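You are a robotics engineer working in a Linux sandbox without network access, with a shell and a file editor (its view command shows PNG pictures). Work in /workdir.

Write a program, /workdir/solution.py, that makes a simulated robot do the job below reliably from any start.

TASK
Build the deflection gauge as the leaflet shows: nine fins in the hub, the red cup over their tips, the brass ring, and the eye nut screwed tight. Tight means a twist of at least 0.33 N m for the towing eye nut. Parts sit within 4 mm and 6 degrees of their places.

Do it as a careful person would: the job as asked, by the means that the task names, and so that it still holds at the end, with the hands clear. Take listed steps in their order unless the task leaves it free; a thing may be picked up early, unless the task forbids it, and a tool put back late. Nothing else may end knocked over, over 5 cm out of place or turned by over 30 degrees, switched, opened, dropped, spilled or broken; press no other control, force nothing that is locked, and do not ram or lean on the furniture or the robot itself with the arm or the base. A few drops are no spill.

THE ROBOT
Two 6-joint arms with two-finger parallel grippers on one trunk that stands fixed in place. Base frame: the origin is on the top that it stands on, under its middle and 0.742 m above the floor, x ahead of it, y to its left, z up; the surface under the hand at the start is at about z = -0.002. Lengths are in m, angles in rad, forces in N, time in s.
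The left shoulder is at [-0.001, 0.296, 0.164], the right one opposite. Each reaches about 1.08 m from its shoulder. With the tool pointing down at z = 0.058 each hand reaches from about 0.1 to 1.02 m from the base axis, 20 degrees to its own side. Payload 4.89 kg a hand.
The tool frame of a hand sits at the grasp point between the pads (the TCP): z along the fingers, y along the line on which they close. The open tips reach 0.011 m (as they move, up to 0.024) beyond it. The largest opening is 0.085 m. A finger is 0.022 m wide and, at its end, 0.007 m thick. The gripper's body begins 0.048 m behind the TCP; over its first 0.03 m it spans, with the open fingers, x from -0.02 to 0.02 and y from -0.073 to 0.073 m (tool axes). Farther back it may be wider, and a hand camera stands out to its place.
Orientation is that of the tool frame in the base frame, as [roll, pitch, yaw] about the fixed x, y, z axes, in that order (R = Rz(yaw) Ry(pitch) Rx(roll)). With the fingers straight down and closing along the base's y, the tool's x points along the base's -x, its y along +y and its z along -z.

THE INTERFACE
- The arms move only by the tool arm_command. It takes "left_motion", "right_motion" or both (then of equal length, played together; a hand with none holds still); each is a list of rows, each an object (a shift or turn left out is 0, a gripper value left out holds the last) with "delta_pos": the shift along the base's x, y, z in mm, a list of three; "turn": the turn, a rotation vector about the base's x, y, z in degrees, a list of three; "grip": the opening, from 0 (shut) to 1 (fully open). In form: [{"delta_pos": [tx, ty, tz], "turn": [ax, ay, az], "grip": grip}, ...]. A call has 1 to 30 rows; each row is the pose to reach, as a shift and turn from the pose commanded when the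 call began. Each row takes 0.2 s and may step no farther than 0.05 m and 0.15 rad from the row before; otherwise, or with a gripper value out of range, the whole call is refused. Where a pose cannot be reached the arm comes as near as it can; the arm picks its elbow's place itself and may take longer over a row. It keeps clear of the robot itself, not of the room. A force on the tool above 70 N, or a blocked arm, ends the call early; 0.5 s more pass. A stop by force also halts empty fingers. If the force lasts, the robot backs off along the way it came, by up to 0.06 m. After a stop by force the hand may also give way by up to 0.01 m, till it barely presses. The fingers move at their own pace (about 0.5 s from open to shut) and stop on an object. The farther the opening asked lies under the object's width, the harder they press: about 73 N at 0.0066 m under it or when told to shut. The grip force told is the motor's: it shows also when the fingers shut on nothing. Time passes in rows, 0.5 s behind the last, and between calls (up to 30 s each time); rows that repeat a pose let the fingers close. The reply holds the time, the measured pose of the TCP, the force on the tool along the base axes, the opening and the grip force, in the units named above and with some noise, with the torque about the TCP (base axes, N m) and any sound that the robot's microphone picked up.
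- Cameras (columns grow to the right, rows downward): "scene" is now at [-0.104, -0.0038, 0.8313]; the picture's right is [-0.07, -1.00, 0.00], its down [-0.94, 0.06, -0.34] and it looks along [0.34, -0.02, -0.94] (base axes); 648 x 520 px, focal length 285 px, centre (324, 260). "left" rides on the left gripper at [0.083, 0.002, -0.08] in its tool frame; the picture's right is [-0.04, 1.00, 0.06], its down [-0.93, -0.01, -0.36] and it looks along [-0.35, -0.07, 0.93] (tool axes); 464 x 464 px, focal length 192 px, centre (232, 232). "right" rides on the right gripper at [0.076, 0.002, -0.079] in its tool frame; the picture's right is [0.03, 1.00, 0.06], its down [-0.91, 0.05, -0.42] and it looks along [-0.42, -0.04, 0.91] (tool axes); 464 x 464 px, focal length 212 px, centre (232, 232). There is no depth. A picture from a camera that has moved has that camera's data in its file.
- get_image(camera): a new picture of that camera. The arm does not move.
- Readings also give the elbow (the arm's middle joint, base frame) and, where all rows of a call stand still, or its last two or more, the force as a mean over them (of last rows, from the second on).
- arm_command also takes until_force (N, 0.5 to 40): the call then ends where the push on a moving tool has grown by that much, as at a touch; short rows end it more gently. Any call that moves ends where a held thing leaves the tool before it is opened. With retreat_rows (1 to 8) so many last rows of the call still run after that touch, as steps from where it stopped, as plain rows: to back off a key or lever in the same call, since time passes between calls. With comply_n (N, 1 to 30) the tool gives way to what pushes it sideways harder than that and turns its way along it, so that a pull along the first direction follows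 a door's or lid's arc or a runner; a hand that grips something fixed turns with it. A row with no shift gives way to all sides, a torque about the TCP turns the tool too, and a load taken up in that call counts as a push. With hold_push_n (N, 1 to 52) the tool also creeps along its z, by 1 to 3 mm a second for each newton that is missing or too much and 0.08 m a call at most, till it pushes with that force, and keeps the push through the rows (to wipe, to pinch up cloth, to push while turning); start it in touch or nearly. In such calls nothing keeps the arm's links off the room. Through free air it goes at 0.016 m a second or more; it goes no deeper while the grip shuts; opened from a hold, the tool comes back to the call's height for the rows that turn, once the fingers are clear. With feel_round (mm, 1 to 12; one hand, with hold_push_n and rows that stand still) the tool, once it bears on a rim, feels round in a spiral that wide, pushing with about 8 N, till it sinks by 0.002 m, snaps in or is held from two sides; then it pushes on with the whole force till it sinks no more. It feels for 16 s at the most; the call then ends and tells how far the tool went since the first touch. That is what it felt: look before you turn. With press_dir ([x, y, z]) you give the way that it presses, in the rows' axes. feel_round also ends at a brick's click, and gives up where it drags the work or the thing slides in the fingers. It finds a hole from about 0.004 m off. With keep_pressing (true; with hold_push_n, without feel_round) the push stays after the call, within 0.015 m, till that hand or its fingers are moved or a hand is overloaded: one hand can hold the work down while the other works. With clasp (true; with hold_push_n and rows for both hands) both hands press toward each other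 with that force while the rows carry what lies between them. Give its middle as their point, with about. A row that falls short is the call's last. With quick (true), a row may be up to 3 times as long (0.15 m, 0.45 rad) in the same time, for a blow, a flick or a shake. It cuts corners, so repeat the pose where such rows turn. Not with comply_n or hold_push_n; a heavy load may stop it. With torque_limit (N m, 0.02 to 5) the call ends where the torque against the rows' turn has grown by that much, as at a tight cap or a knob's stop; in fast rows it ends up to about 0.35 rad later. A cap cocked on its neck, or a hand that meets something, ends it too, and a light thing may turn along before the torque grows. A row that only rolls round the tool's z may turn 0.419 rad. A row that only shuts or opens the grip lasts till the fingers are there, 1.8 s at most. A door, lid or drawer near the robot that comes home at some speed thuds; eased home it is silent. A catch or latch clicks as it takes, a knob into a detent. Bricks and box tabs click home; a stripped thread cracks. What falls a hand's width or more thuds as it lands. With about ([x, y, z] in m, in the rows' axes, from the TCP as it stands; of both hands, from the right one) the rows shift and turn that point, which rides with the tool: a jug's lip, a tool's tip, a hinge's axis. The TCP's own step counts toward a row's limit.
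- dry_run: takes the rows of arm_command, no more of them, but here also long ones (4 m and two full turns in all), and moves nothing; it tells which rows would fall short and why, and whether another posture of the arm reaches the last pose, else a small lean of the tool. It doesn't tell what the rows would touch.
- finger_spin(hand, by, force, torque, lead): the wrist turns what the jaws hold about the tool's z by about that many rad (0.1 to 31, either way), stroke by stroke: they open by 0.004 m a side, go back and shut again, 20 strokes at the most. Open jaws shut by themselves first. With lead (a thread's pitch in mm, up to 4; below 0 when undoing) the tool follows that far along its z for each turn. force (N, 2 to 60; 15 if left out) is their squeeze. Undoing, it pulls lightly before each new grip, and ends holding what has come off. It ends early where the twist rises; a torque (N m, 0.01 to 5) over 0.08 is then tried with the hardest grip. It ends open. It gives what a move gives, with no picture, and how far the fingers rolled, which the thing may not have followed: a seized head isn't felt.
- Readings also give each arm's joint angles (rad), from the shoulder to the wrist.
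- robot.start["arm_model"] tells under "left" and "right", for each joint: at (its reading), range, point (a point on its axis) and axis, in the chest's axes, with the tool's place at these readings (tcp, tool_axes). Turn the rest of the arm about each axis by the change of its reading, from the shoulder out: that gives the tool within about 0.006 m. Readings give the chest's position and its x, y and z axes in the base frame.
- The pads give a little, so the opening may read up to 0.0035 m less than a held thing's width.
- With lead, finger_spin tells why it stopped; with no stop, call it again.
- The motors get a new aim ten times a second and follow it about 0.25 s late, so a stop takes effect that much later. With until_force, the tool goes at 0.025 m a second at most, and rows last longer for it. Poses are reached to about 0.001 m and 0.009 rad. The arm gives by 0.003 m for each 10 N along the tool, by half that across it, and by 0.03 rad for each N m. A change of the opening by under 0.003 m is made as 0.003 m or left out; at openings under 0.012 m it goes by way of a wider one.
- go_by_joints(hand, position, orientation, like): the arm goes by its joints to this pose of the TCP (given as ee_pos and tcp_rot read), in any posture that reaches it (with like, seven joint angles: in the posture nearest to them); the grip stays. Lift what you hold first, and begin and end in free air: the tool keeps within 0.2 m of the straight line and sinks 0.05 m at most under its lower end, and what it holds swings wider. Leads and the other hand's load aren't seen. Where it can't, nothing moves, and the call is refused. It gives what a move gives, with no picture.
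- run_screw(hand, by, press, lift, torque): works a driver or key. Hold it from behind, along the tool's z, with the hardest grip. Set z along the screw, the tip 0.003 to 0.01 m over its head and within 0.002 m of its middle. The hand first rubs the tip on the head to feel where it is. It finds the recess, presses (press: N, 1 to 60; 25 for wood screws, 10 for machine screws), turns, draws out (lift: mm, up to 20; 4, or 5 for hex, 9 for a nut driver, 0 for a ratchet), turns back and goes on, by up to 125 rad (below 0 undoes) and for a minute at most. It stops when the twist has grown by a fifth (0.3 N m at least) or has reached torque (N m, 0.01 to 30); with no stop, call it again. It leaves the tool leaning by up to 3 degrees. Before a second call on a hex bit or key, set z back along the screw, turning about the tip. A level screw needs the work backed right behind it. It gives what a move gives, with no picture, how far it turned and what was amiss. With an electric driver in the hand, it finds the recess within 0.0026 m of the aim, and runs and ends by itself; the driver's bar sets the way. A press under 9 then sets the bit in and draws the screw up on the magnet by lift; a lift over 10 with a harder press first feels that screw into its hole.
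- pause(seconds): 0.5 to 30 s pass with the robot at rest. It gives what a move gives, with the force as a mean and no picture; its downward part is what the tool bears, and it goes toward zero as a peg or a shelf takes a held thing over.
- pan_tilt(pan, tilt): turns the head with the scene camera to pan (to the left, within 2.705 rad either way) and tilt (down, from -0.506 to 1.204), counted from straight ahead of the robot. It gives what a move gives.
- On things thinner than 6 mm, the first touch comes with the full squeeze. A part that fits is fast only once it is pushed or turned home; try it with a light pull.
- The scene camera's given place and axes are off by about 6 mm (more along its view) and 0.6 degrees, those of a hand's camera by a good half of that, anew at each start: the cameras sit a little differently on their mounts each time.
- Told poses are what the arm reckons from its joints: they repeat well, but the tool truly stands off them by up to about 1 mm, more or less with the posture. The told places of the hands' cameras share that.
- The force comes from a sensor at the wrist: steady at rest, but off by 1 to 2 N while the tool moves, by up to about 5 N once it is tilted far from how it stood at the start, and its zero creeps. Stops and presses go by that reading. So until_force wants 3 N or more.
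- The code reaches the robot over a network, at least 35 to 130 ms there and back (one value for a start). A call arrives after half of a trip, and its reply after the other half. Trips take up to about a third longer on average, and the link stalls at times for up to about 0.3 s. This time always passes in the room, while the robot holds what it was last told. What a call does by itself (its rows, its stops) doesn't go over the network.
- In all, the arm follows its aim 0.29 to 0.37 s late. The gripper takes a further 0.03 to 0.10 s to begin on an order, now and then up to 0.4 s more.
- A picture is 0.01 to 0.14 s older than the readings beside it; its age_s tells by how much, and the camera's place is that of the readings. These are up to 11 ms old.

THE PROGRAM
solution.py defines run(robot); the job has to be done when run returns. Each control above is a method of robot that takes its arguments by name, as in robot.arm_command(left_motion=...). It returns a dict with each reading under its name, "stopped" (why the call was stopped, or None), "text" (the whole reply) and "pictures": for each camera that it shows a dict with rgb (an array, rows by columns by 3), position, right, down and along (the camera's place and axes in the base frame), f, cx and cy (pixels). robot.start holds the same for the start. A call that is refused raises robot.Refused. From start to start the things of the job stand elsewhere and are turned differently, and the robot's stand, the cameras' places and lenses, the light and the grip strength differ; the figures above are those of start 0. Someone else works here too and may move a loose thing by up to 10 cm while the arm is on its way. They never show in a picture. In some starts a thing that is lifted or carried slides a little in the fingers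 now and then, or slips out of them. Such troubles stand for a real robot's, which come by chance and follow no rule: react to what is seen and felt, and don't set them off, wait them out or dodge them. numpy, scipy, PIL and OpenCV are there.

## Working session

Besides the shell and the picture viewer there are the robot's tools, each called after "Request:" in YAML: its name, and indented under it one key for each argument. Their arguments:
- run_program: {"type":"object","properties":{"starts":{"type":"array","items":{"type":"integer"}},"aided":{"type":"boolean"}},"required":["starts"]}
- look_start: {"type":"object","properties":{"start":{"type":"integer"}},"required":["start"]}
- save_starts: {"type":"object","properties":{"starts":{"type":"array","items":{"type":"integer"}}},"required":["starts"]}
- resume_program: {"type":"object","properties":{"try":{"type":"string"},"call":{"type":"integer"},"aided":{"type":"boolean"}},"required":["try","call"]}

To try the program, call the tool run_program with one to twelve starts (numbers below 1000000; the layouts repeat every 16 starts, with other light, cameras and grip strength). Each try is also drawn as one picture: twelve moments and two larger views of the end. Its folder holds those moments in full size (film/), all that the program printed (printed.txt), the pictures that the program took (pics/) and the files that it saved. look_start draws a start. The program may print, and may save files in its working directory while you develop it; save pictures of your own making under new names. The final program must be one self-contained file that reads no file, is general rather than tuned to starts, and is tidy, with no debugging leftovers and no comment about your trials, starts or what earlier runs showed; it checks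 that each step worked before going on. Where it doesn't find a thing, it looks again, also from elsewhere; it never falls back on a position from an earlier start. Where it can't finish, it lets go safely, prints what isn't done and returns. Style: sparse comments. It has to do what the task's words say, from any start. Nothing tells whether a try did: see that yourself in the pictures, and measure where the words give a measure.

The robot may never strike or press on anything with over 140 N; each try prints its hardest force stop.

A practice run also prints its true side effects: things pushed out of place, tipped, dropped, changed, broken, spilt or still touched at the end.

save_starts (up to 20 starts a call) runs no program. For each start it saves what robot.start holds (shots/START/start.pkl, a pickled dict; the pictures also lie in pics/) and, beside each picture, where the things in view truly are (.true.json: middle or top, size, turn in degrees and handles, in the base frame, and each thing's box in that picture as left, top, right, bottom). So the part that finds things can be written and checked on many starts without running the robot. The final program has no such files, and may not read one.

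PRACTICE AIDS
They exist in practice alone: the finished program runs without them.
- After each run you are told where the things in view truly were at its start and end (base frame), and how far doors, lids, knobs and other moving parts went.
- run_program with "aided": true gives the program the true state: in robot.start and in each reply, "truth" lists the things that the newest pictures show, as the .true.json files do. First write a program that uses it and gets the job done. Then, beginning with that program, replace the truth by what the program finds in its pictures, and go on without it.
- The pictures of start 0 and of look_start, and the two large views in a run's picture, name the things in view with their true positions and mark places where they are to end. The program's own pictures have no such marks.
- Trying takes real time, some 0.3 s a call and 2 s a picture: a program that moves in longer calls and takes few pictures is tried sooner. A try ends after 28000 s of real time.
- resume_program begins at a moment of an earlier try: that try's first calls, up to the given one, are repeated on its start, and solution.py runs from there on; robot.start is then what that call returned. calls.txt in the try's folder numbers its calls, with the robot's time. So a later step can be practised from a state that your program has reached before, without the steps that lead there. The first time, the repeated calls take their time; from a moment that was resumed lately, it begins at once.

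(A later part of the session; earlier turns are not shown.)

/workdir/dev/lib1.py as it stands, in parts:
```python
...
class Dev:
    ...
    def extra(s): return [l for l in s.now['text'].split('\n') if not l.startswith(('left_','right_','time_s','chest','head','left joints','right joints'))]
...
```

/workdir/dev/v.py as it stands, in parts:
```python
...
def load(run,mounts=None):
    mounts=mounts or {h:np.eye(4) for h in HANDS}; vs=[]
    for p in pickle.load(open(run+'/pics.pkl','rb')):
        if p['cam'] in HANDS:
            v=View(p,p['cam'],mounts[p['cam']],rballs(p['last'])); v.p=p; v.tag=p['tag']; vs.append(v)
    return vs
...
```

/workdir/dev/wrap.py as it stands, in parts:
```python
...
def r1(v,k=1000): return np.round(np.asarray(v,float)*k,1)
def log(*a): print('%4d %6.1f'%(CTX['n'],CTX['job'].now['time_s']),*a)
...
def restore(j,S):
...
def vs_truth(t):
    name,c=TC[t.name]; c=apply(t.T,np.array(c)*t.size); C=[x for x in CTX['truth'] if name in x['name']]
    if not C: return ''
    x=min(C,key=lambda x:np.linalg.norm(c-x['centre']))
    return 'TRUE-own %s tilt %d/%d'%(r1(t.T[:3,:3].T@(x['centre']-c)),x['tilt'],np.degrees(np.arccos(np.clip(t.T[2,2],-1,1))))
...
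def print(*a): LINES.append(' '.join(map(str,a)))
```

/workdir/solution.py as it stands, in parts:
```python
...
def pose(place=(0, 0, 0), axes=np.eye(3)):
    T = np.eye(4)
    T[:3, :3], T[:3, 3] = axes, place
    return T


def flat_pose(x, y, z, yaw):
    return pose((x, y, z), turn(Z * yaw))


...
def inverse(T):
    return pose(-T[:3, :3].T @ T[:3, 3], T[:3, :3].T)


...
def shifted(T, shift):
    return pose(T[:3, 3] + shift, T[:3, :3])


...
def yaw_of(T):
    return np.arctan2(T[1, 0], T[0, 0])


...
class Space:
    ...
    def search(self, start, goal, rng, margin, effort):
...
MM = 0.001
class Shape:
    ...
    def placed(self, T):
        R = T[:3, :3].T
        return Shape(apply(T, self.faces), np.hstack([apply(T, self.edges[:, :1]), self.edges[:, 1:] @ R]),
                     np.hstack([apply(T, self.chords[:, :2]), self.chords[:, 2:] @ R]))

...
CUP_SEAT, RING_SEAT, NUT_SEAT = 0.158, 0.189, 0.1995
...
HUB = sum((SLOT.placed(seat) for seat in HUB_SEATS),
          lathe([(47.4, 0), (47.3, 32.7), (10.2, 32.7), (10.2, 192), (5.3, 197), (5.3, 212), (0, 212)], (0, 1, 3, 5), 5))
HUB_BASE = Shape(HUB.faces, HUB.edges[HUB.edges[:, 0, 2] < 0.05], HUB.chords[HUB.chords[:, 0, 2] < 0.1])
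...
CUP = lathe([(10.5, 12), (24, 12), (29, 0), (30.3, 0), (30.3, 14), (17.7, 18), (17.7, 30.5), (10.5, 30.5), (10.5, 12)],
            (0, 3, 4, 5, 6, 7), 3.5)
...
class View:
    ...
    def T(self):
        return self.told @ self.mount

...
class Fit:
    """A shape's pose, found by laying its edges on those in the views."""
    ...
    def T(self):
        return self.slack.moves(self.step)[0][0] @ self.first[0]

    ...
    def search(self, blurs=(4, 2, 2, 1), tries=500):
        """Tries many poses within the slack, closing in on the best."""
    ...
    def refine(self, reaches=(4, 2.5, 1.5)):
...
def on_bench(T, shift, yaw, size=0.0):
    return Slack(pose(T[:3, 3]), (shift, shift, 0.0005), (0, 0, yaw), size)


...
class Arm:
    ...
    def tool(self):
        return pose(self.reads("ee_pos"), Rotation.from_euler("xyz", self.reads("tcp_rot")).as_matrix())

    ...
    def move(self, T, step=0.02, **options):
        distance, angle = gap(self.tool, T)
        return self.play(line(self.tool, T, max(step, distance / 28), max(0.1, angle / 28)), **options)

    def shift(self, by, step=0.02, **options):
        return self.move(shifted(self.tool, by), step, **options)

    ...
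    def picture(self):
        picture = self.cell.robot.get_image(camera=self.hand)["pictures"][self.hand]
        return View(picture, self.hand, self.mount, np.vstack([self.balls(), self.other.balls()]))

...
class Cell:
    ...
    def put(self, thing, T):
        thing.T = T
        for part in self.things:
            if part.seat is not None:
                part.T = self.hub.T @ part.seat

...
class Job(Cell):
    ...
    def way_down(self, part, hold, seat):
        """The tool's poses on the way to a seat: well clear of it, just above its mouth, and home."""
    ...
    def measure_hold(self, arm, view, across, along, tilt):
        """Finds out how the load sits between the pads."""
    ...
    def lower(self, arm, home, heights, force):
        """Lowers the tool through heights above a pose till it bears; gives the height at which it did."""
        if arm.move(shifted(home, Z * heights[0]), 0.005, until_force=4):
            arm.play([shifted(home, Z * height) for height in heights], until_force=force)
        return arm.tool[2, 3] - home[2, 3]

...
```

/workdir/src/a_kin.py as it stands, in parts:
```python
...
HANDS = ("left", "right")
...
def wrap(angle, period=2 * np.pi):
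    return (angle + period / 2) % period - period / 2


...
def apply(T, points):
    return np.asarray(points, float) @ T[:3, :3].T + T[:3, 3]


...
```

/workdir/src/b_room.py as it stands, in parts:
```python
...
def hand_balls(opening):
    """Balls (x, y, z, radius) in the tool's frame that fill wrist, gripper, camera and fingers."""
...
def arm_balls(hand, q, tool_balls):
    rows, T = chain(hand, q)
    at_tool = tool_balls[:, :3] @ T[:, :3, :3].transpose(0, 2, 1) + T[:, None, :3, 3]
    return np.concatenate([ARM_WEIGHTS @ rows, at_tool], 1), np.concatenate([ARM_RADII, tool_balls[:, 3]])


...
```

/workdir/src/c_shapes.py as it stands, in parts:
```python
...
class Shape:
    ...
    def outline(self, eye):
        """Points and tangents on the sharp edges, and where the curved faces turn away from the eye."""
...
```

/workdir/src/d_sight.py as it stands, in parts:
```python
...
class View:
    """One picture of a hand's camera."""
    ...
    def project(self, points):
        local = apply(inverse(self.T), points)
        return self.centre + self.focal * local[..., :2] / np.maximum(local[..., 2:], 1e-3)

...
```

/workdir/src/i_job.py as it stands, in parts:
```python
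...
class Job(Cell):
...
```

```bash
cd /workdir && awk '/STEP fin 3/{f=1} f' runs/016_start3/log.txt | cut -c1-200 | head -40; cat dev/v.py
```

```text
  67  158.7 STEP fin 3 cpu 33
  70  165.1   sight fin True pic 18 score 0.67 n 78 [-0.  -0.2 -0. ] [-0.   0.1  0. ] TRUE-own [ 0.  -0.  -0.2] tilt 0/0
  73  171.2  take right fin True cost 0.40 [ 0.2019 -0.0395  0.0811] w 4.8/4.8 F [-0.7 -1.   1. ] 52.5
  79  183.2   sight hub True pic 19 score 0.66 n 130 [-0.1 -0.5 -0. ] [0.  0.  1.2] TRUE-own [ 0.5 -0.2  0.4] tilt 0/0
  79  183.2   hold right by right pic 19 score 0.50 n 50 [ 0.1 -0.5 -0. ] [-0. -0. -0.] TRUE-own [ -0.1  -0.  -22.2] tilt 1/0
  80  185.5   lower 46.4 stop True F [-0.5 -0.3  1.2] M [ 8.  -1.3 -3. ]
  86  196.0   look left [0.2985 0.3607 0.1985]
  86  196.0   hold right by left pic 20 score 0.23 n 72 [0. 0. 0.] [0. 0. 0.] TRUE-own [  0.1   0.2 -21.7] tilt 1/0
  89  197.6   sight hub True pic 21 score 0.67 n 126 [0.2 0.  0. ] [ 0.   0.  -0.4] TRUE-own [ 0.3 -0.3  0.4] tilt 0/0
  89  197.6   hold right by right pic 21 score 0.52 n 50 [ 0.1  0.3 -0. ] [ 0. -0.  0.] TRUE-own [  0.1   0.2 -22. ] tilt 1/0
  90  199.9   lower 46.4 stop True F [ 0.6 -0.6  1.7] M [ 0.3 10.8 -0.1]
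  95  203.9   look left [0.2986 0.3606 0.1986]
  95  203.9   hold right by left pic 22 score 0.27 n 70 [2.2 0.  1.4] [ 0.  -1.7 -0. ] TRUE-own [ -0.4  -0.3 -24. ] tilt 1/1
  98  205.4   sight hub True pic 23 score 0.68 n 130 [-0.2  0.1  0.1] [ 0.   0.  -0.4] TRUE-own [ 0.5 -0.3  0.3] tilt 0/0
  98  205.4   hold right by right pic 23 score 0.56 n 51 [-0.5 -0.3  0.2] [-0.  0. -0.] TRUE-own [ -0.    0.6 -23.8] tilt 0/0
  99  207.6   lower 48.3 stop True F [0.7 0.9 1.3] M [-3.9 10.3 -1. ]
Trying again: the fin does not go into its place.
 104  211.6   sight hub True pic 24 score 0.65 n 126 [0.1 0.1 0. ] [0.  0.  0.3] TRUE-own [ 0.4 -0.4  0.3] tilt 0/0
 104  211.6   hold right by right pic 24 score 0.57 n 52 [ 0.5  0.3 -0.3] [ 0. -0.  0.] TRUE-own [ -0.5   0.3 -23.8] tilt 1/0
 105  213.8   lower 47.8 stop True F [ 0.5 -0.2  1.5] M [13.8  3.1 -4. ]
 110  217.8   look left [0.2988 0.3596 0.1993]
 110  217.8   hold right by left pic 25 score 0.27 n 69 [0.1 0.  1.3] [ 0.  -0.3  0. ] TRUE-own [ -0.4  -0.1 -25.1] tilt 1/0
 113  219.3   sight hub True pic 26 score 0.66 n 130 [-0.2  0.2 -0. ] [ 0.   0.  -0.3] TRUE-own [ 0.7 -0.6  0.3] tilt 0/0
 113  219.3   hold right by right pic 26 score 0.53 n 50 [ 0.2 -0.  -0.1] [ 0. -0.  0.] TRUE-own [ -0.6   0.4 -25.3] tilt 1/0
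 114  221.5   lower 49.2 stop True F [-0.4  0.7  1.7] M [-1.4 -4.8  0. ]
 119  225.3   look left [0.2986 0.3606 0.1984]
 119  225.3   hold right by left pic 27 score 0.24 n 68 [0. 0. 0.] [0. 0. 0.] TRUE-own [ -0.4  -0.1 -24.7] tilt 1/0
 122  226.8   sight hub True pic 28 score 0.64 n 130 [ 0.2 -0.3 -0. ] [0.  0.  0.3] TRUE-own [ 0.4 -0.3  0.3] tilt 0/0
 122  226.8   hold right by right pic 28 score 0.51 n 49 [-0.6 -0.2  0.3] [-0.  0. -0.] TRUE-own [  0.3   0.6 -25.8] tilt 2/0
 123  228.9   lower 49.4 stop True F [0.7 0.4 1.4] M [-2.6  1.2 -0. ]
Trying again: the fin does not go into its place.
 128  232.9   sight hub True pic 29 score 0.66 n 128 [ 0.1 -0.3  0. ] [0. 0. 1.] TRUE-own [ 0.3 -0.   0.3] tilt 0/0
 128  232.9   hold right by right pic 29 score 0.58 n 50 [ 0.3  0.1 -0.1] [ 0. -0.  0.] TRUE-own [ -0.2   0.6 -25.1] tilt 2/0
 129  235.1   lower 49.3 stop True F [0.4 0.7 1.5] M [ 3.7  4.5 -3. ]
 134  239.1   look left [0.2998 0.3618 0.1982]
 134  239.1   hold right by left pic 30 score 0.29 n 67 [-1.1  0.   1.4] [-0.  1. -0.] TRUE-own [  0.4   0.4 -26.2] tilt 1/1
 137  240.6   sight hub True pic 31 score 0.64 n 128 [ 0.1  0.1 -0. ] [ 0.   0.  -0.3] TRUE-own [ 0.2 -0.1  0.3] tilt 0/0
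 137  240.6   hold right by right pic 31 score 0.51 n 54 [ 0.4  0.  -0.2] [-0. -0. -0.] TRUE-own [ -0.2   0.2 -26. ] tilt 0/0
 138  242.7   lower 50.3 stop True F [0.8 0.9 1.6] M [ 1.7 -7.9 -3. ]
 143  246.5   look left [0.2998 0.3618 0.1993]
import pickle,sys,time,glob,os
for f in ('a_kin','b_room','c_shapes','d_sight','e_find'): exec(compile(open(f'src/{f}.py').read(),f'src/{f}.py','exec'))
np.set_printoptions(precision=3,suppress=True,linewidth=200)
D=np.radians
def rballs(last):
    out=[]
    for h in HANDS:
        c,r=arm_balls(h,np.delete(last[h+'_joint angles'],2),hand_balls(last[h+'_width'])); out.append(np.column_stack([c[0],r]))
    return np.vstack(out)
def load(run,mounts=None):
    mounts=mounts or {h:np.eye(4) for h in HANDS}; vs=[]
    for p in pickle.load(open(run+'/pics.pkl','rb')):
        if p['cam'] in HANDS:
            v=View(p,p['cam'],mounts[p['cam']],rballs(p['last'])); v.p=p; v.tag=p['tag']; vs.append(v)
    return vs
def calibrated(run):
    f=run+'/cal.pkl'
    if os.path.exists(f):
        m,z=pickle.load(open(f,'rb')); return load(run,m),z
    m={h:np.eye(4) for h in HANDS}; vs=load(run,m); z={}
    for h in HANDS:
        t=time.time(); z[h],n=calibrate([v for v in vs if v.hand==h and v.tag=='survey'],-.005)
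        print(run,h,n,round(z[h]*1000,2),m[h][:3,3]*1000,turn_vector(m[h][:3,:3])*1000,round(time.time()-t,1),[t['foot_top_z'][0] for t in truth(vs,'hub')])
    pickle.dump((m,z),open(f,'wb')); return vs,z
def truth(vs,name):
    T={}
    for v in vs:
        for t in v.p['truth']:
            if name in t['name'] and all(np.linalg.norm(np.subtract(k,t['centre']))>.005 for k in T): T[tuple(t['centre'])]=t
    return list(T.values())
SURV=sorted(glob.glob('runs/01[45]_*'),key=lambda r:int(r.split('start')[1])%16)
def overlay(v,items,size=300,blockers=None,pad=12):
    P=[v.project(apply(T,v.outline(sh,T,s,blockers)[0]*s)) for sh,T,s in items]; A=np.vstack(P)
    if len(A)<4: return None
    c=(A.min(0)+A.max(0))/2; K=size/(np.ptp(A,axis=0).max()+2*pad)
    im=cv2.warpAffine(v.rgb.astype(np.uint8),np.array([[K,0,size/2-K*c[0]],[0,K,size/2-K*c[1]]]),(size,size),flags=cv2.INTER_CUBIC)
    for p,col in zip(P,itertools.cycle([(0,255,255),(255,0,255),(0,255,0),(0,0,255)])):
        for x in (p-c)*K+size/2: cv2.circle(im,(int(x[0]*16),int(x[1]*16)),12,col,-1,cv2.LINE_AA,4)
    return im
def show(ims,cols=6,out='dev/a.png'):
    ims=[i for i in ims if i is not None]; h=max(i.shape[0] for i in ims); w=max(i.shape[1] for i in ims); cols=min(cols,len(ims))
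    ims=[np.pad(i if i.ndim==3 else np.dstack([i]*3),((0,h-i.shape[0]),(0,w-i.shape[1]),(0,0))) for i in ims]
    while len(ims)%cols: ims.append(ims[0]*0)
    cv2.imwrite(out,np.vstack([np.hstack(ims[i:i+cols]) for i in range(0,len(ims),cols)])[...,::-1])
```

```bash
cd /workdir && cat > dev/w.py <<'E'
import pickle,sys,time,glob,os
for f in sorted(glob.glob('src/?_*.py')): exec(compile(open(f).read(),f,'exec'))
exec(open('dev/wrap.py').read().split("LAST={}")[0])
D=np.radians
def rballs(last):
    out=[]
    for h in HANDS:
        c,r=arm_balls(h,np.delete(last[h+'_joint angles'],2),hand_balls(float(np.clip(last[h+'_width'],0,.085)))); out.append(np.column_stack([c[0],r]))
    return np.vstack(out)
def pics(run): return pickle.load(open(run+'/pics.pkl','rb'))
def rgb(p): return p['rgb'] if p['rgb'].ndim==3 else cv2.imdecode(p['rgb'],1)
class Dummy: Refused=ValueError
def moment(p):
    "job and view as they were at a picture"
    d=Dummy(); d.start=p['last']; j=Job(d)
    if p.get('state'): restore(j,p['state'])
    v=View({**p,'rgb':rgb(p)},p['cam'],j.arms[p['cam']].mount,rballs(p['last'])); v.p=p; CTX['truth']=p['truth']; CTX['job']=j
    return j,v
def overlay(v,items,size=300,blockers=None,pad=12):
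    P=[v.project(apply(T,v.outline(sh,T,s,blockers)[0]*s)) for sh,T,s in items]; A=np.vstack(P)
    if len(A)<4: return None
    c=(A.min(0)+A.max(0))/2; K=size/(np.ptp(A,axis=0).max()+2*pad)
    im=cv2.warpAffine(v.rgb.astype(np.uint8),np.array([[K,0,size/2-K*c[0]],[0,K,size/2-K*c[1]]]),(size,size),flags=cv2.INTER_CUBIC)
    for p,col in zip(P,itertools.cycle([(0,255,255),(255,0,255),(0,255,0),(0,0,255)])):
        for x in (p-c)*K+size/2: cv2.circle(im,(int(x[0]*16),int(x[1]*16)),12,col,-1,cv2.LINE_AA,4)
    return im
def show(ims,cols=6,out='dev/a.png'):
    ims=[i for i in ims if i is not None]; h=max(i.shape[0] for i in ims); w=max(i.shape[1] for i in ims); cols=min(cols,len(ims))
    ims=[np.pad(i if i.ndim==3 else np.dstack([i]*3),((0,h-i.shape[0]),(0,w-i.shape[1]),(0,0))) for i in ims]
    while len(ims)%cols: ims.append(ims[0]*0)
    cv2.imwrite(out,np.vstack([np.hstack(ims[i:i+cols]) for i in range(0,len(ims),cols)])[...,::-1])
E
cat > dev/t.py <<'E'
exec(open('dev/w.py').read())
P=pics('runs/016_start1')
show([rgb(P[k]) for k in (24,25,26,27)],2)
E
python dev/t.py; sed -n 133,146p runs/016_start1/calls.txt | cut -c1-250; sed -n 72,81p runs/016_start3/calls.txt | cut -c1-250
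```

```text
133 282.6 s arm_command
134 285.3 s arm_command
135 287.1 s arm_command
136 289.5 s arm_command
137 289.8 s dry_run
138 294.4 s arm_command
139 299.0 s arm_command
140 301.4 s arm_command
141 302.7 s arm_command
142 304.1 s arm_command
143 304.2 s get_image
144 306.3 s arm_command
145 307.5 s arm_command
146 308.9 s arm_command
72 169.5 s arm_command
73 171.2 s arm_command
74 173.5 s arm_command
75 173.7 s dry_run
76 177.6 s arm_command
77 181.3 s arm_command
78 183.2 s arm_command
79 183.2 s get_image
80 185.5 s arm_command
81 186.6 s arm_command
```

View /workdir/dev/a.png

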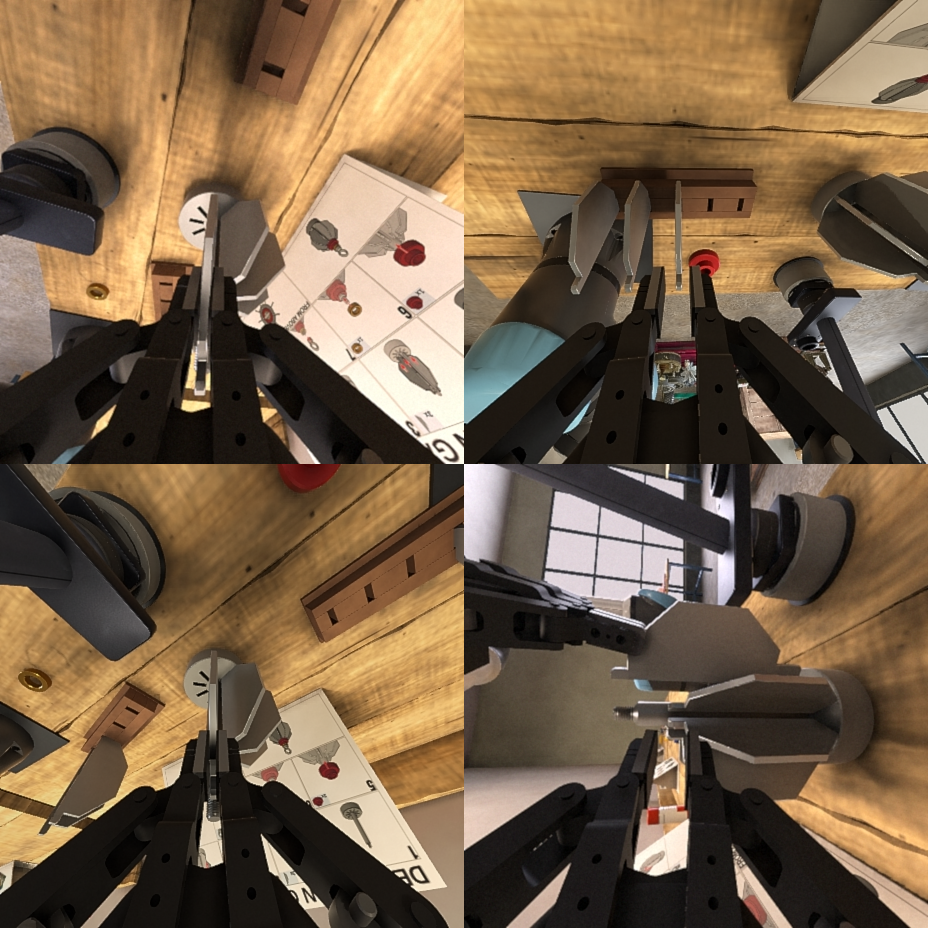

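```bash
cd /workdir && awk '/STEP the red cup/{f=1} f' runs/016_start5/log.txt | cut -c1-220 | head -60; echo; awk '/STEP the red cup/{f=1} f' runs/016_start0/log.txt | cut -c1-220 | head -12; grep -h " hold " runs/016_start5/log.txt runs/016_start0/log.txt | awk '{$1="";$2="";print}' | cut -c1-150 | head -30
```

```text
 258  495.5 STEP the red cup cpu 42
 263  503.2   sight red cup True pic 41 score 0.74 n 150 [-0.2 -0.5  0.1] [ 0.  0. -0.] TRUE-own [ 0.6  0.2 -0.1] tilt 0/0
Trying again: the fingers did not get hold of the red cup.
 271  516.4   sight red cup False pic 42 score 0.05 n 149 [1.5 1.4 0. ] [0. 0. 0.] TRUE-own [92.6 -6.9 -0.1] tilt 0/0
Trying again: the red cup is no longer where it was.
 274  518.1   look right [0.0157 0.1555 0.2596]
 277  523.7   look right [0.1131 0.3347 0.2173]
 281  527.7   look right [-0.0387  0.3243  0.2602]
 281  527.7   find red cup True [0.0812 0.2342 0.0111] pic 45 TRUE-own [ 0.8 -0.2 -0.4] tilt 0/0
 285  532.1   look right [-0.0165  0.3037  0.143 ]
 290  538.9   look right [0.1749 0.3061 0.1448]
 290  538.9   find red cup True [0.0814 0.2341 0.0109] pic 47 TRUE-own [ 0.6 -0.1 -0.1] tilt 0/0
 293  543.4   sight red cup True pic 48 score 0.68 n 150 [0.2 0.2 0.3] [ 0.  0. -0.] TRUE-own [ 0.4 -0.3 -0.4] tilt 0/0
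 296  549.7  take right red cup True cost 0.00 [0.0816 0.2343 0.0111] w 33.3/33.4 F [ 0.6 -0.3 -0.4] 40.0
 301  556.4   sight hub True pic 49 score 0.63 n 33 [ 0.3  0.9 -0. ] [ 0.   0.  -1.3] TRUE-own [ 0.4 -0.7 -0.6] tilt 0/0
 301  556.4   hold right by right pic 49 score 0.66 n 120 [-0.1  0.3 -0.1] [-0. -0. -0.] TRUE-own [-0.3 -0.3  0.8] tilt 0/0
 303  564.7   lower -0.4 stop True F [-0.  -0.8  1.4] M [-0.7 10.4 -0.1]
 305  568.7 STEP the brass ring cpu 49
 310  580.6   sight brass ring True pic 50 score 0.58 n 93 [ 0.1  0.2 -0.1] [0. 0. 0.] TRUE-own [0.3 0.1 0.8] tilt 0/0
 313  586.9  take right brass ring True cost 0.45 [-0.03   -0.1813  0.0022] w 35.1/35.1 F [0.1 0.2 0.7] 40.0
 318  596.3   sight hub True pic 51 score 0.64 n 32 [0.2 0.1 0. ] [ 0.   0.  -0.8] TRUE-own [ 0.2 -0.8 -0.6] tilt 0/0
 318  596.3   hold right by right pic 51 score 0.67 n 98 [-0.3 -0.2 -0.1] [-0.  0.  0.] TRUE-own [ 0.4 -0.2  0.1] tilt 1/0
 320  604.2   lower 0.7 stop True F [-0.1  0.   0.1] M [14.9  3.2 -1.9]
 322  608.4 STEP starting the eye nut cpu 51
 331  623.0   sight eye nut True pic 52 score 0.68 n 104 [0.1 0.2 0.3] [ 2.8  0.  -0.6] TRUE-own [-0.1 -0.3  0.9] tilt 103/102
 334  629.3  take left eye nut True cost 0.00 [ 0.2164 -0.1036  0.0066] w 27.3/27.2 F [ 0.8 -1.   0.6] 39.9
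 339  636.3   hold left by left pic 53 score 0.59 n 87 [-0.7  0.  -0. ] [0.  0.5 0. ] TRUE-own [0.5 0.2 1. ] tilt 50/48
 344  646.0   sight eye nut True pic 54 score 0.54 n 61 [ 0.5 -0.1 -0.1] [-0.2 -0.9  0.2] TRUE-own [0.2 0.2 1. ] tilt 50/49
 347  652.1  take right eye nut True cost 0.00 [ 0.297  -0.0241  0.1987] w 9.6/9.6 F [-0.4 -0.4  1. ] 39.8
 356  668.5   sight hub True pic 55 score 0.59 n 35 [-0.4 -0.7 -0. ] [0.  0.  1.4] TRUE-own [ 0.5 -0.1 -0.6] tilt 0/0
 356  668.5   hold right by right pic 55 score 0.69 n 54 [-0.2  0.5  0. ] [-0.  0.  0.] TRUE-own [ 0.3 -0.6  1. ] tilt 1/0
 358  672.6   lower 12.4 stop True F [1.8 1.5 0.7] M [-6.8  4.3  0. ]
 361  676.7   lower 12.3 stop True F [-0.1  0.5  0.9] M [-8.9 -2.4 -2. ]
 364  680.9   lower 12.3 stop True F [0.3 0.3 1.8] M [-7.9 -7.3 -1. ]
 367  685.1   lower 12.3 stop True F [-0.2  0.1  1.2] M [-4.9 -3.2 -2. ]
 370  689.7   lower 12.4 stop True F [-0.1 -0.   1.7] M [-7.5 -4.2 -2. ]
 373  693.9   lower 12.3 stop True F [-0.4  0.4  1.7] M [-8.9 -4.6 -2. ]
 380  705.0   look left [0.2447 0.1849 0.2891]
 380  705.0   hold right by left pic 56 score 0.66 n 62 [0.  0.5 0.1] [ 0.2 -0.   0. ] TRUE-own [ 0.6 -0.5  0.7] tilt 0/0
 386  712.6   sight hub False pic 57 score 0.51 n 31 [-0.6 -0.6 -0. ] [ 0.   0.  -0.8] TRUE-own [ 0.1 -1.  -0.6] tilt 0/0
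Trying again: the hub is no longer where it was.
 386  712.6   look left None
 386  712.6   look right None
 386  712.6   look left None
 386  712.6   look right None
 386  712.6   look left None
 386  712.6   look right None
 390  716.4   look left [0.2338 0.1977 0.2593]
 394  723.2   look left [0.3486 0.1229 0.2569]
 394  723.2   find hub False [0.3319 0.1881 0.0283] pic 59 TRUE-own [-189.1  -98.3    0.2] tilt 0/0
 398  728.2   look left [0.313  0.0309 0.2174]
 403  737.0   look left [ 0.3792 -0.2043  0.4064]
 403  737.0   find hub False [ 0.2707 -0.0994  0.0286] pic 61 TRUE-own [-71.9  93.9  -0.1] tilt 0/0
 407  747.5   look left [0.1526 0.2109 0.2187]
 412  755.4   look left [-0.0395  0.1659  0.2593]
 412  755.4   find hub False [ 0.179  -0.0266  0.0285] pic 63 TRUE-own [-5.1 -1.5  0. ] tilt 0/0
 413  755.4    DRY left hand would fall short: row 13, 14, 15, 16, 17 (row 13: the arm would meet the other arm; short by 0.005 m and 0.0 rad; another posture of the arm reaches the last pose)
 414  755.4    DRY left hand would fall short: row 20, 21, 22, 23, 24 (row 20: the arm would meet the other arm; short by 0.019 m and 0.0 rad; another posture of the arm reaches the last pose)
 415  755.4    DRY left hand would fall short: row 17, 18, 19, 20 (row 17: the arm would meet the other arm; short by 0.031 m and 0.175 rad; another posture of the arm reaches the last pose)
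 418  763.8   look left [0.1086 0.1322 0.3334]

 235  472.4 STEP the red cup cpu 41
 242  484.8   sight red cup True pic 38 score 0.71 n 149 [ 0.2 -0.  -0.1] [0. 0. 0.] TRUE-own [ 0.1 -0.2  0.6] tilt 0/0
 244  486.4    NOTE right hand out of reach, approached as far as the arm can: row 9 (row 9: the arm would meet the robot's body; short by 0.005 m and 0.0 rad)
Trying again: the fingers did not get hold of the red cup.
 248  495.1    DRY right hand would fall short: row 5 (row 5: the arm would meet the robot's body; short by 0.01 m and 0.0 rad; no clear posture reaches the last pose from here; it does with the tool turned by [0.227, 0.
 248  495.1  take right red cup False cost 0.00 [0.0299 0.2742 0.0121] w 49.2/35.4 F [ 0.2  0.3 -0.6] 0.0
 248  495.1  take right red cup False cost 0.00 [0.0299 0.2742 0.0121] w 49.2/35.4 F [ 0.2  0.3 -0.6] 0.0
 254  504.5   sight red cup True pic 39 score 0.74 n 147 [ 2.3 -3.5  0.1] [ 0.  0. -0.] TRUE-own [-0.2  0.3  0.5] tilt 0/0
 257  510.8  take right red cup True cost 0.00 [0.032  0.2705 0.0122] w 35.2/35.4 F [ 0.2 -0.4  0.7] 72.8
 262  517.6   sight hub False pic 40 score 0.40 n 37 [ 1.2  1.3 -0. ] [0.  0.  0.3] TRUE-own [ 0.9 -0.8 -1.1] tilt 0/0
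Trying again: the hub is no longer where it was.
 262  517.6   look left None
  hold left by left pic 16 score 0.66 n 67 [-0.6 0.3 0. ] [ 0.1 -0. -0. ] TRUE-own [ 0.1 -0.5 -0.3] tilt 1/0
  hold left by right pic 17 score 0.66 n 120 [ 6.2 -0. -7.1] [ 0. -3.5 0. ] TRUE-own [-0.3 -0.4 -0.4] tilt 4/3
  hold left by left pic 18 score 0.43 n 66 [ 0.2 0. -0.1] [ 0. -0. 0.] TRUE-own [-0.2 -0.3 -0.3] tilt 0/0
  hold left by left pic 20 score 0.65 n 66 [-0.1 -0. 0.1] [ 0. 0. -0.1] TRUE-own [0.8 0.3 0.2] tilt 0/0
  hold left by right pic 21 score 0.62 n 55 [-0.3 -0. -3. ] [-0. 0.2 -0. ] TRUE-own [ 0.6 -0.3 0.4] tilt 0/0
  hold left by left pic 22 score 0.64 n 66 [-0.4 0.2 0.2] [ 0. -0. -0.] TRUE-own [ 0.9 -0.3 0.2] tilt 1/0
  hold left by left pic 24 score 0.64 n 67 [ 1. 0.2 -0.2] [ 0. -0. -0.1] TRUE-own [-0. -0.3 -2.3] tilt 1/0
  hold left by right pic 25 score 0.68 n 66 [ 1.4 0. -1.5] [ 0. -1. 0.] TRUE-own [ 0.2 0.1 -0.9] tilt 1/1
  hold left by left pic 26 score 0.63 n 66 [ 0. 0.2 -0. ] [ 0.1 0. -0.1] TRUE-own [-0.8 0.2 -1.4] tilt 0/0
  hold left by left pic 28 score 0.60 n 66 [ 0.4 0.1 -0.1] [ 0.1 0. -0.1] TRUE-own [ 0.4 0. -0.5] tilt 0/0
  hold left by left pic 30 score 0.54 n 64 [ 0.4 0.1 -0.2] [ 0. 0. -0.] TRUE-own [0.4 0.3 0.1] tilt 1/0
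  hold right by right pic 32 score 0.63 n 45 [-0.1 0. 0. ] [-0. -0. 0.] TRUE-own [-0.1 -0. 0.4] tilt 0/0
  hold right by right pic 34 score 0.66 n 47 [-0.1 -0.2 -0. ] [-0. -0. -0.] TRUE-own [0.2 0.5 0. ] tilt 0/0
  hold right by right pic 36 score 0.61 n 47 [-0.1 0.1 0.1] [-0. 0. -0.] TRUE-own [ 1.4 -0.3 -5.4] tilt 2/0
  hold right by left pic 37 score 0.69 n 81 [ 3.3 0. -5.8] [ 0. -1.8 -0. ] TRUE-own [ 0.2 -0.4 -0.7] tilt 2/1
  hold right by right pic 38 score 0.76 n 42 [-0.1 -0.2 -0. ] [-0. 0. -0.] TRUE-own [ 0.5 -0.5 -0.3] tilt 0/0
  hold right by right pic 40 score 0.67 n 46 [-0. 0. 0.] [ 0. -0. 0.] TRUE-own [0.2 0.2 0.1] tilt 1/0
  the fingers did not get hold of the red cup.
  hold right by right pic 49 score 0.66 n 120 [-0.1 0.3 -0.1] [-0. -0. -0.] TRUE-own [-0.3 -0.3 0.8] tilt 0/0
  hold right by right pic 51 score 0.67 n 98 [-0.3 -0.2 -0.1] [-0. 0. 0.] TRUE-own [ 0.4 -0.2 0.1] tilt 1/0
  hold left by left pic 53 score 0.59 n 87 [-0.7 0. -0. ] [0. 0.5 0. ] TRUE-own [0.5 0.2 1. ] tilt 50/48
  hold right by right pic 55 score 0.69 n 54 [-0.2 0.5 0. ] [-0. 0. 0.] TRUE-own [ 0.3 -0.6 1. ] tilt 1/0
  hold right by left pic 56 score 0.66 n 62 [0. 0.5 0.1] [ 0.2 -0. 0. ] TRUE-own [ 0.6 -0.5 0.7] tilt 0/0
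  hold left by left pic 15 score 0.46 n 50 [0.2 0.2 0. ] [ 0. -0. 0.] TRUE-own [ 0. -0.5 -0.3] tilt 0/0
  hold left by left pic 17 score 0.44 n 49 [-0.1 -0.2 0.1] [-0. 0. -0.] TRUE-own [ 1.3 -0.1 -0.1] tilt 0/0
  hold left by right pic 18 score 0.69 n 68 [0.8 0. 0.1] [-0. 0.1 0. ] TRUE-own [-0.7 -0. 0.4] tilt 0/0
  hold left by left pic 19 score 0.43 n 48 [-0.4 -0.1 0.1] [-0. 0. -0.] TRUE-own [ 0.1 -0. 0.5] tilt 0/0
  hold left by left pic 21 score 0.50 n 50 [ 0.1 -0.2 0. ] [-0. 0. -0.] TRUE-own [-0.1 0.1 -0.4] tilt 0/0
  hold left by left pic 23 score 0.50 n 49 [-0.7 -0. 0.1] [-0. 0. 0.] TRUE-own [ 0.2 -0.3 0.6] tilt 0/0
  hold left by left pic 25 score 0.55 n 50 [-0.7 -0.3 0.2] [-0. 0. -0.] TRUE-own [ 0.5 0.4 -0. ] tilt 0/0
```

```bash
cd /workdir && cat > dev/mk.sh <<'E'
#!/bin/bash
# mk.sh [final] | [-r RUN CALL] [extra.py]   (CALL: a step start or a picture's call)
cd /workdir
if [ "$1" = final ]; then cat src/?_*.py > solution.py; exit; fi
cat src/?_*.py dev/wrap.py > solution.py
if [ "$1" = -r ]; then python -c "
import pickle,zlib,base64
S=pickle.load(open('$2/state.pkl','rb'))
if $3 in S: s=S[$3]
else: s=(S[max([k for k in S if k<$3])][0] if S else 0,[p for p in pickle.load(open('$2/pics.pkl','rb')) if p['n']==$3][0]['state'])
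print('RESUME=',base64.b64encode(zlib.compress(pickle.dumps(s)))); print('CTX[\"n\"]=$3')" >> solution.py; shift 3; fi
for f in "$@"; do cat $f >> solution.py; done
python -m py_compile solution.py
E
cat > dev/x1.py <<'E'
def experiment(job):
    arm=job.arms['right']; nut=job.nut; hub=job.hub
    seat=inverse(hub.T)@nut.T; seat=flat_pose(0,0,NUT_SEAT*nut.size,yaw_of(seat))
    clear,mouth,home=job.way_down(nut,arm.hold,seat)
    for back,up in((.025,.02),(.035,.01),(.015,.02)):
        arm.move(shifted(mouth,Z*up)@pose(-X*back),.01); v=arm.picture()
        for name,sh in(('base',HUB_BASE),('hub',HUB),('hub+cup',HUB+CUP.placed(pose(Z*CUP_SEAT)))):
            bl=np.vstack([t.faces for t in job.things if t is not hub and not(t is job.cup and 'cup' in name)])
            f=Fit(sh,hub.T,hub.size,on_bench(hub.T,.003,.08),[v],bl).search((4,2,1)).refine()
            log(name,'%.2f %d'%(f.score,f.count),r1(f.T[:3,3]-hub.T[:3,3]))
        job.measure_hold(arm,v,.001,.0003,.002)
    job.put(hub,f.T); log(vs_truth(hub))
    clear,mouth,home=job.way_down(nut,arm.hold,seat); m=mouth[2,3]-home[2,3]
    arm.move(clear,.01)
    for off in[(0,0),(.5,0),(-.5,0),(0,.5),(0,-.5),(1,0),(-1,0),(0,1),(0,-1),(1.5,0),(-1.5,0),(0,1.5),(0,-1.5),(0,0)]:
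        log('offset',off)
        job.lower(arm,shifted(home,np.array([*off,0])*MM),m-MM*np.arange(16),4)
        arm.shift(Z*(mouth[2,3]-arm.tool[2,3]),.005)
    arm.picture()
E
dev/mk.sh -r runs/016_start5 356 dev/x1.py
```

```text
(no output)
```

Request:
resume_program:
  try: "016_start5"
  call: 356
  aided: true

```text
start 5: the program ran to its end; ended at 737 s after 50 calls; force stops 0; side effects: mandrel eye is still touched; picture: runs/017_start5/film.png
truly, at the start (base frame, m): gauge hub and shaft middle [0.126, -0.011, 0.098], turned -4.0 degrees; gauge fin middle [0.234, 0.257, 0.081], turned -6.0 degrees; gauge fin middle [0.23, 0.216, 0.081], turned -6.0 degrees; gauge fin middle [0.226, 0.175, 0.081], turned -6.0 degrees; gauge fin middle [0.222, 0.134, 0.081], turned -6.0 degrees; gauge fin middle [0.218, 0.093, 0.081], turned -6.0 degrees; gauge fin middle [0.154, -0.081, 0.081], turned -21.0 degrees; gauge fin middle [0.139, -0.12, 0.081], turned -21.0 degrees; gauge fin middle [0.122, -0.163, 0.081], turned -20.0 degrees; gauge fin middle [0.115, -0.198, 0.081], turned -21.0 degrees; red fin cup middle [-0.01, 0.241, 0.012], turned -166.0 degrees; brass thrust ring middle [-0.03, -0.181, 0.003], turned 76.0 degrees; towing eye nut middle [0.216, -0.097, 0.008], turned 10.0 degrees; leaflet middle [0.4, 0.074, 0.133], turned -86.0 degrees; lid middle [0.584, -0.829, 0.152], turned -71.0 degrees; duct tape middle [0.472, -0.435, 0.024], turned -68.0 degrees
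truly, at the end (base frame, m): gauge hub and shaft middle [0.19, 0.031, 0.098], turned -4.0 degrees; gauge fin middle [0.188, -0.01, 0.081], turned -94.0 degrees; gauge fin middle [0.148, 0.027, 0.081], turned -174.0 degrees; gauge fin middle [0.155, 0.054, 0.081], turned 147.0 degrees; gauge fin middle [0.207, 0.07, 0.081], turned 66.0 degrees; gauge fin middle [0.228, 0.05, 0.081], turned 26.0 degrees; gauge fin middle [0.231, 0.021, 0.081], turned -14.0 degrees; gauge fin middle [0.178, 0.072, 0.081], turned 106.0 degrees; gauge fin middle [0.161, 0.001, 0.081], turned -134.0 degrees; gauge fin middle [0.215, -0.003, 0.081], turned -55.0 degrees; red fin cup middle [0.19, 0.032, 0.161], turned 172.0 degrees; brass thrust ring middle [0.19, 0.032, 0.181], turned -152.0 degrees; towing eye nut middle [0.19, 0.03, 0.231], turned -154.0 degrees; leaflet middle [0.4, 0.074, 0.133], turned -86.0 degrees; wooden fin holder middle [0.211, 0.177, 0.013], turned -96.0 degrees; wooden fin holder middle [0.116, -0.139, 0.013], turned -111.0 degrees
```

```bash
cd /workdir; cat runs/017_start5/log.txt | cut -c1-170 | grep -v NOTE; cat > dev/t.py <<'E'
exec(open('dev/w.py').read())
P=pics('runs/017_start5'); ims=[]
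for k in range(3):
    j,v=moment(P[k]); ims.append(overlay(v,[(t.shape,t.T,t.size) for t in (j.hub,j.cup,j.nut)],450))
show(ims,3)
E
python dev/t.py
```

```text
 358  670.1 base 0.64 38 [-0.2  0.2  0. ]
 358  670.1 hub 0.59 54 [-0.1  0.3 -0.1]
 358  670.1 hub+cup 0.59 141 [ 0.9 -0.4 -0. ]
 358  670.1   hold right by right pic 0 score 0.73 n 55 [ 0.   0.9 -0. ] [ 0.  0. -0.] TRUE-own [ 0.6 -0.7  1. ] tilt 0/0
 360  671.6 base 0.62 34 [-0.1  0.6  0. ]
 360  671.6 hub 0.59 47 [ 0.4  0.2 -0. ]
 360  671.6 hub+cup 0.62 134 [ 1.  -0.6  0.1]
 360  671.6   hold right by right pic 1 score 0.80 n 53 [-0.1 -0.4  0. ] [-0.  0. -0.] TRUE-own [ 0.  -0.2  0.4] tilt 0/0
 362  673.3 base 0.61 26 [-0.7 -0.5 -0. ]
 362  673.3 hub 0.59 52 [-0.2 -0.   0. ]
 362  673.3 hub+cup 0.53 139 [ 0.9 -0.3 -0.1]
 362  673.3   hold right by right pic 2 score 0.67 n 54 [0.1 0.3 0. ] [-0. -0. -0.] TRUE-own [-0.3 -1.   1.3] tilt 1/0
 362  673.3 TRUE-own [-0.5 -0.1 -0.5] tilt 0/0
 363  674.9 offset (0, 0)
 365  678.9   lower 12.3 stop True F [-1.3  2.5  0.7] M [-10.6  -6.   -2.1]
 366  680.0 offset (0.5, 0)
 368  683.3   lower 12.2 stop True F [-0.6  0.1  1.5] M [-5.3 -1.9 -1. ]
 369  684.4 offset (-0.5, 0)
 371  687.8   lower 12.5 stop True F [-0.2  0.3  1.6] M [-6.6 -4.6 -1. ]
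 372  688.9 offset (0, 0.5)
 374  692.1   lower 12.2 stop True F [0.2 0.4 1.2] M [-5.4  4.8  0.1]
 375  693.2 offset (0, -0.5)
 377  696.4   lower 12.6 stop True F [-0.3  0.6  1.7] M [-11.1  -2.4  -1. ]
 378  697.5 offset (1, 0)
 380  700.9   lower 12.6 stop True F [-0.5 -0.3  1.2] M [-1.8  0.9 -1. ]
 381  702.0 offset (-1, 0)
 383  705.4   lower 12.8 stop True F [0.2 0.1 1.9] M [-3.1 -1.8 -2. ]
 384  706.5 offset (0, 1)
 386  709.9   lower 12.6 stop True F [0.5 0.  1. ] M [-3.2  4.9 -2. ]
 387  711.0 offset (0, -1)
 389  714.2   lower 12.4 stop True F [ 0.3 -0.1  1.3] M [-4.9 -1.  -0. ]
 390  715.3 offset (1.5, 0)
 392  718.4   lower 12.4 stop True F [-0.4 -0.2  1.5] M [-6.7 -0.1 -2. ]
 393  719.5 offset (-1.5, 0)
 395  722.8   lower 12.9 stop True F [0.1 0.5 1.2] M [-2.2 -2.3  1. ]
 396  723.9 offset (0, 1.5)
 398  726.9   lower 12.7 stop True F [ 0.1 -0.4  1.4] M [-1.3 -0.5 -2. ]
 399  728.0 offset (0, -1.5)
 401  731.2   lower 12.4 stop True F [-0.1  0.   1.4] M [ 0.  -2.2  0. ]
 402  732.4 offset (0, 0)
 404  735.4   lower 12.9 stop True F [-0.2  0.3  1.2] M [-0.1  4.5 -0. ]
```

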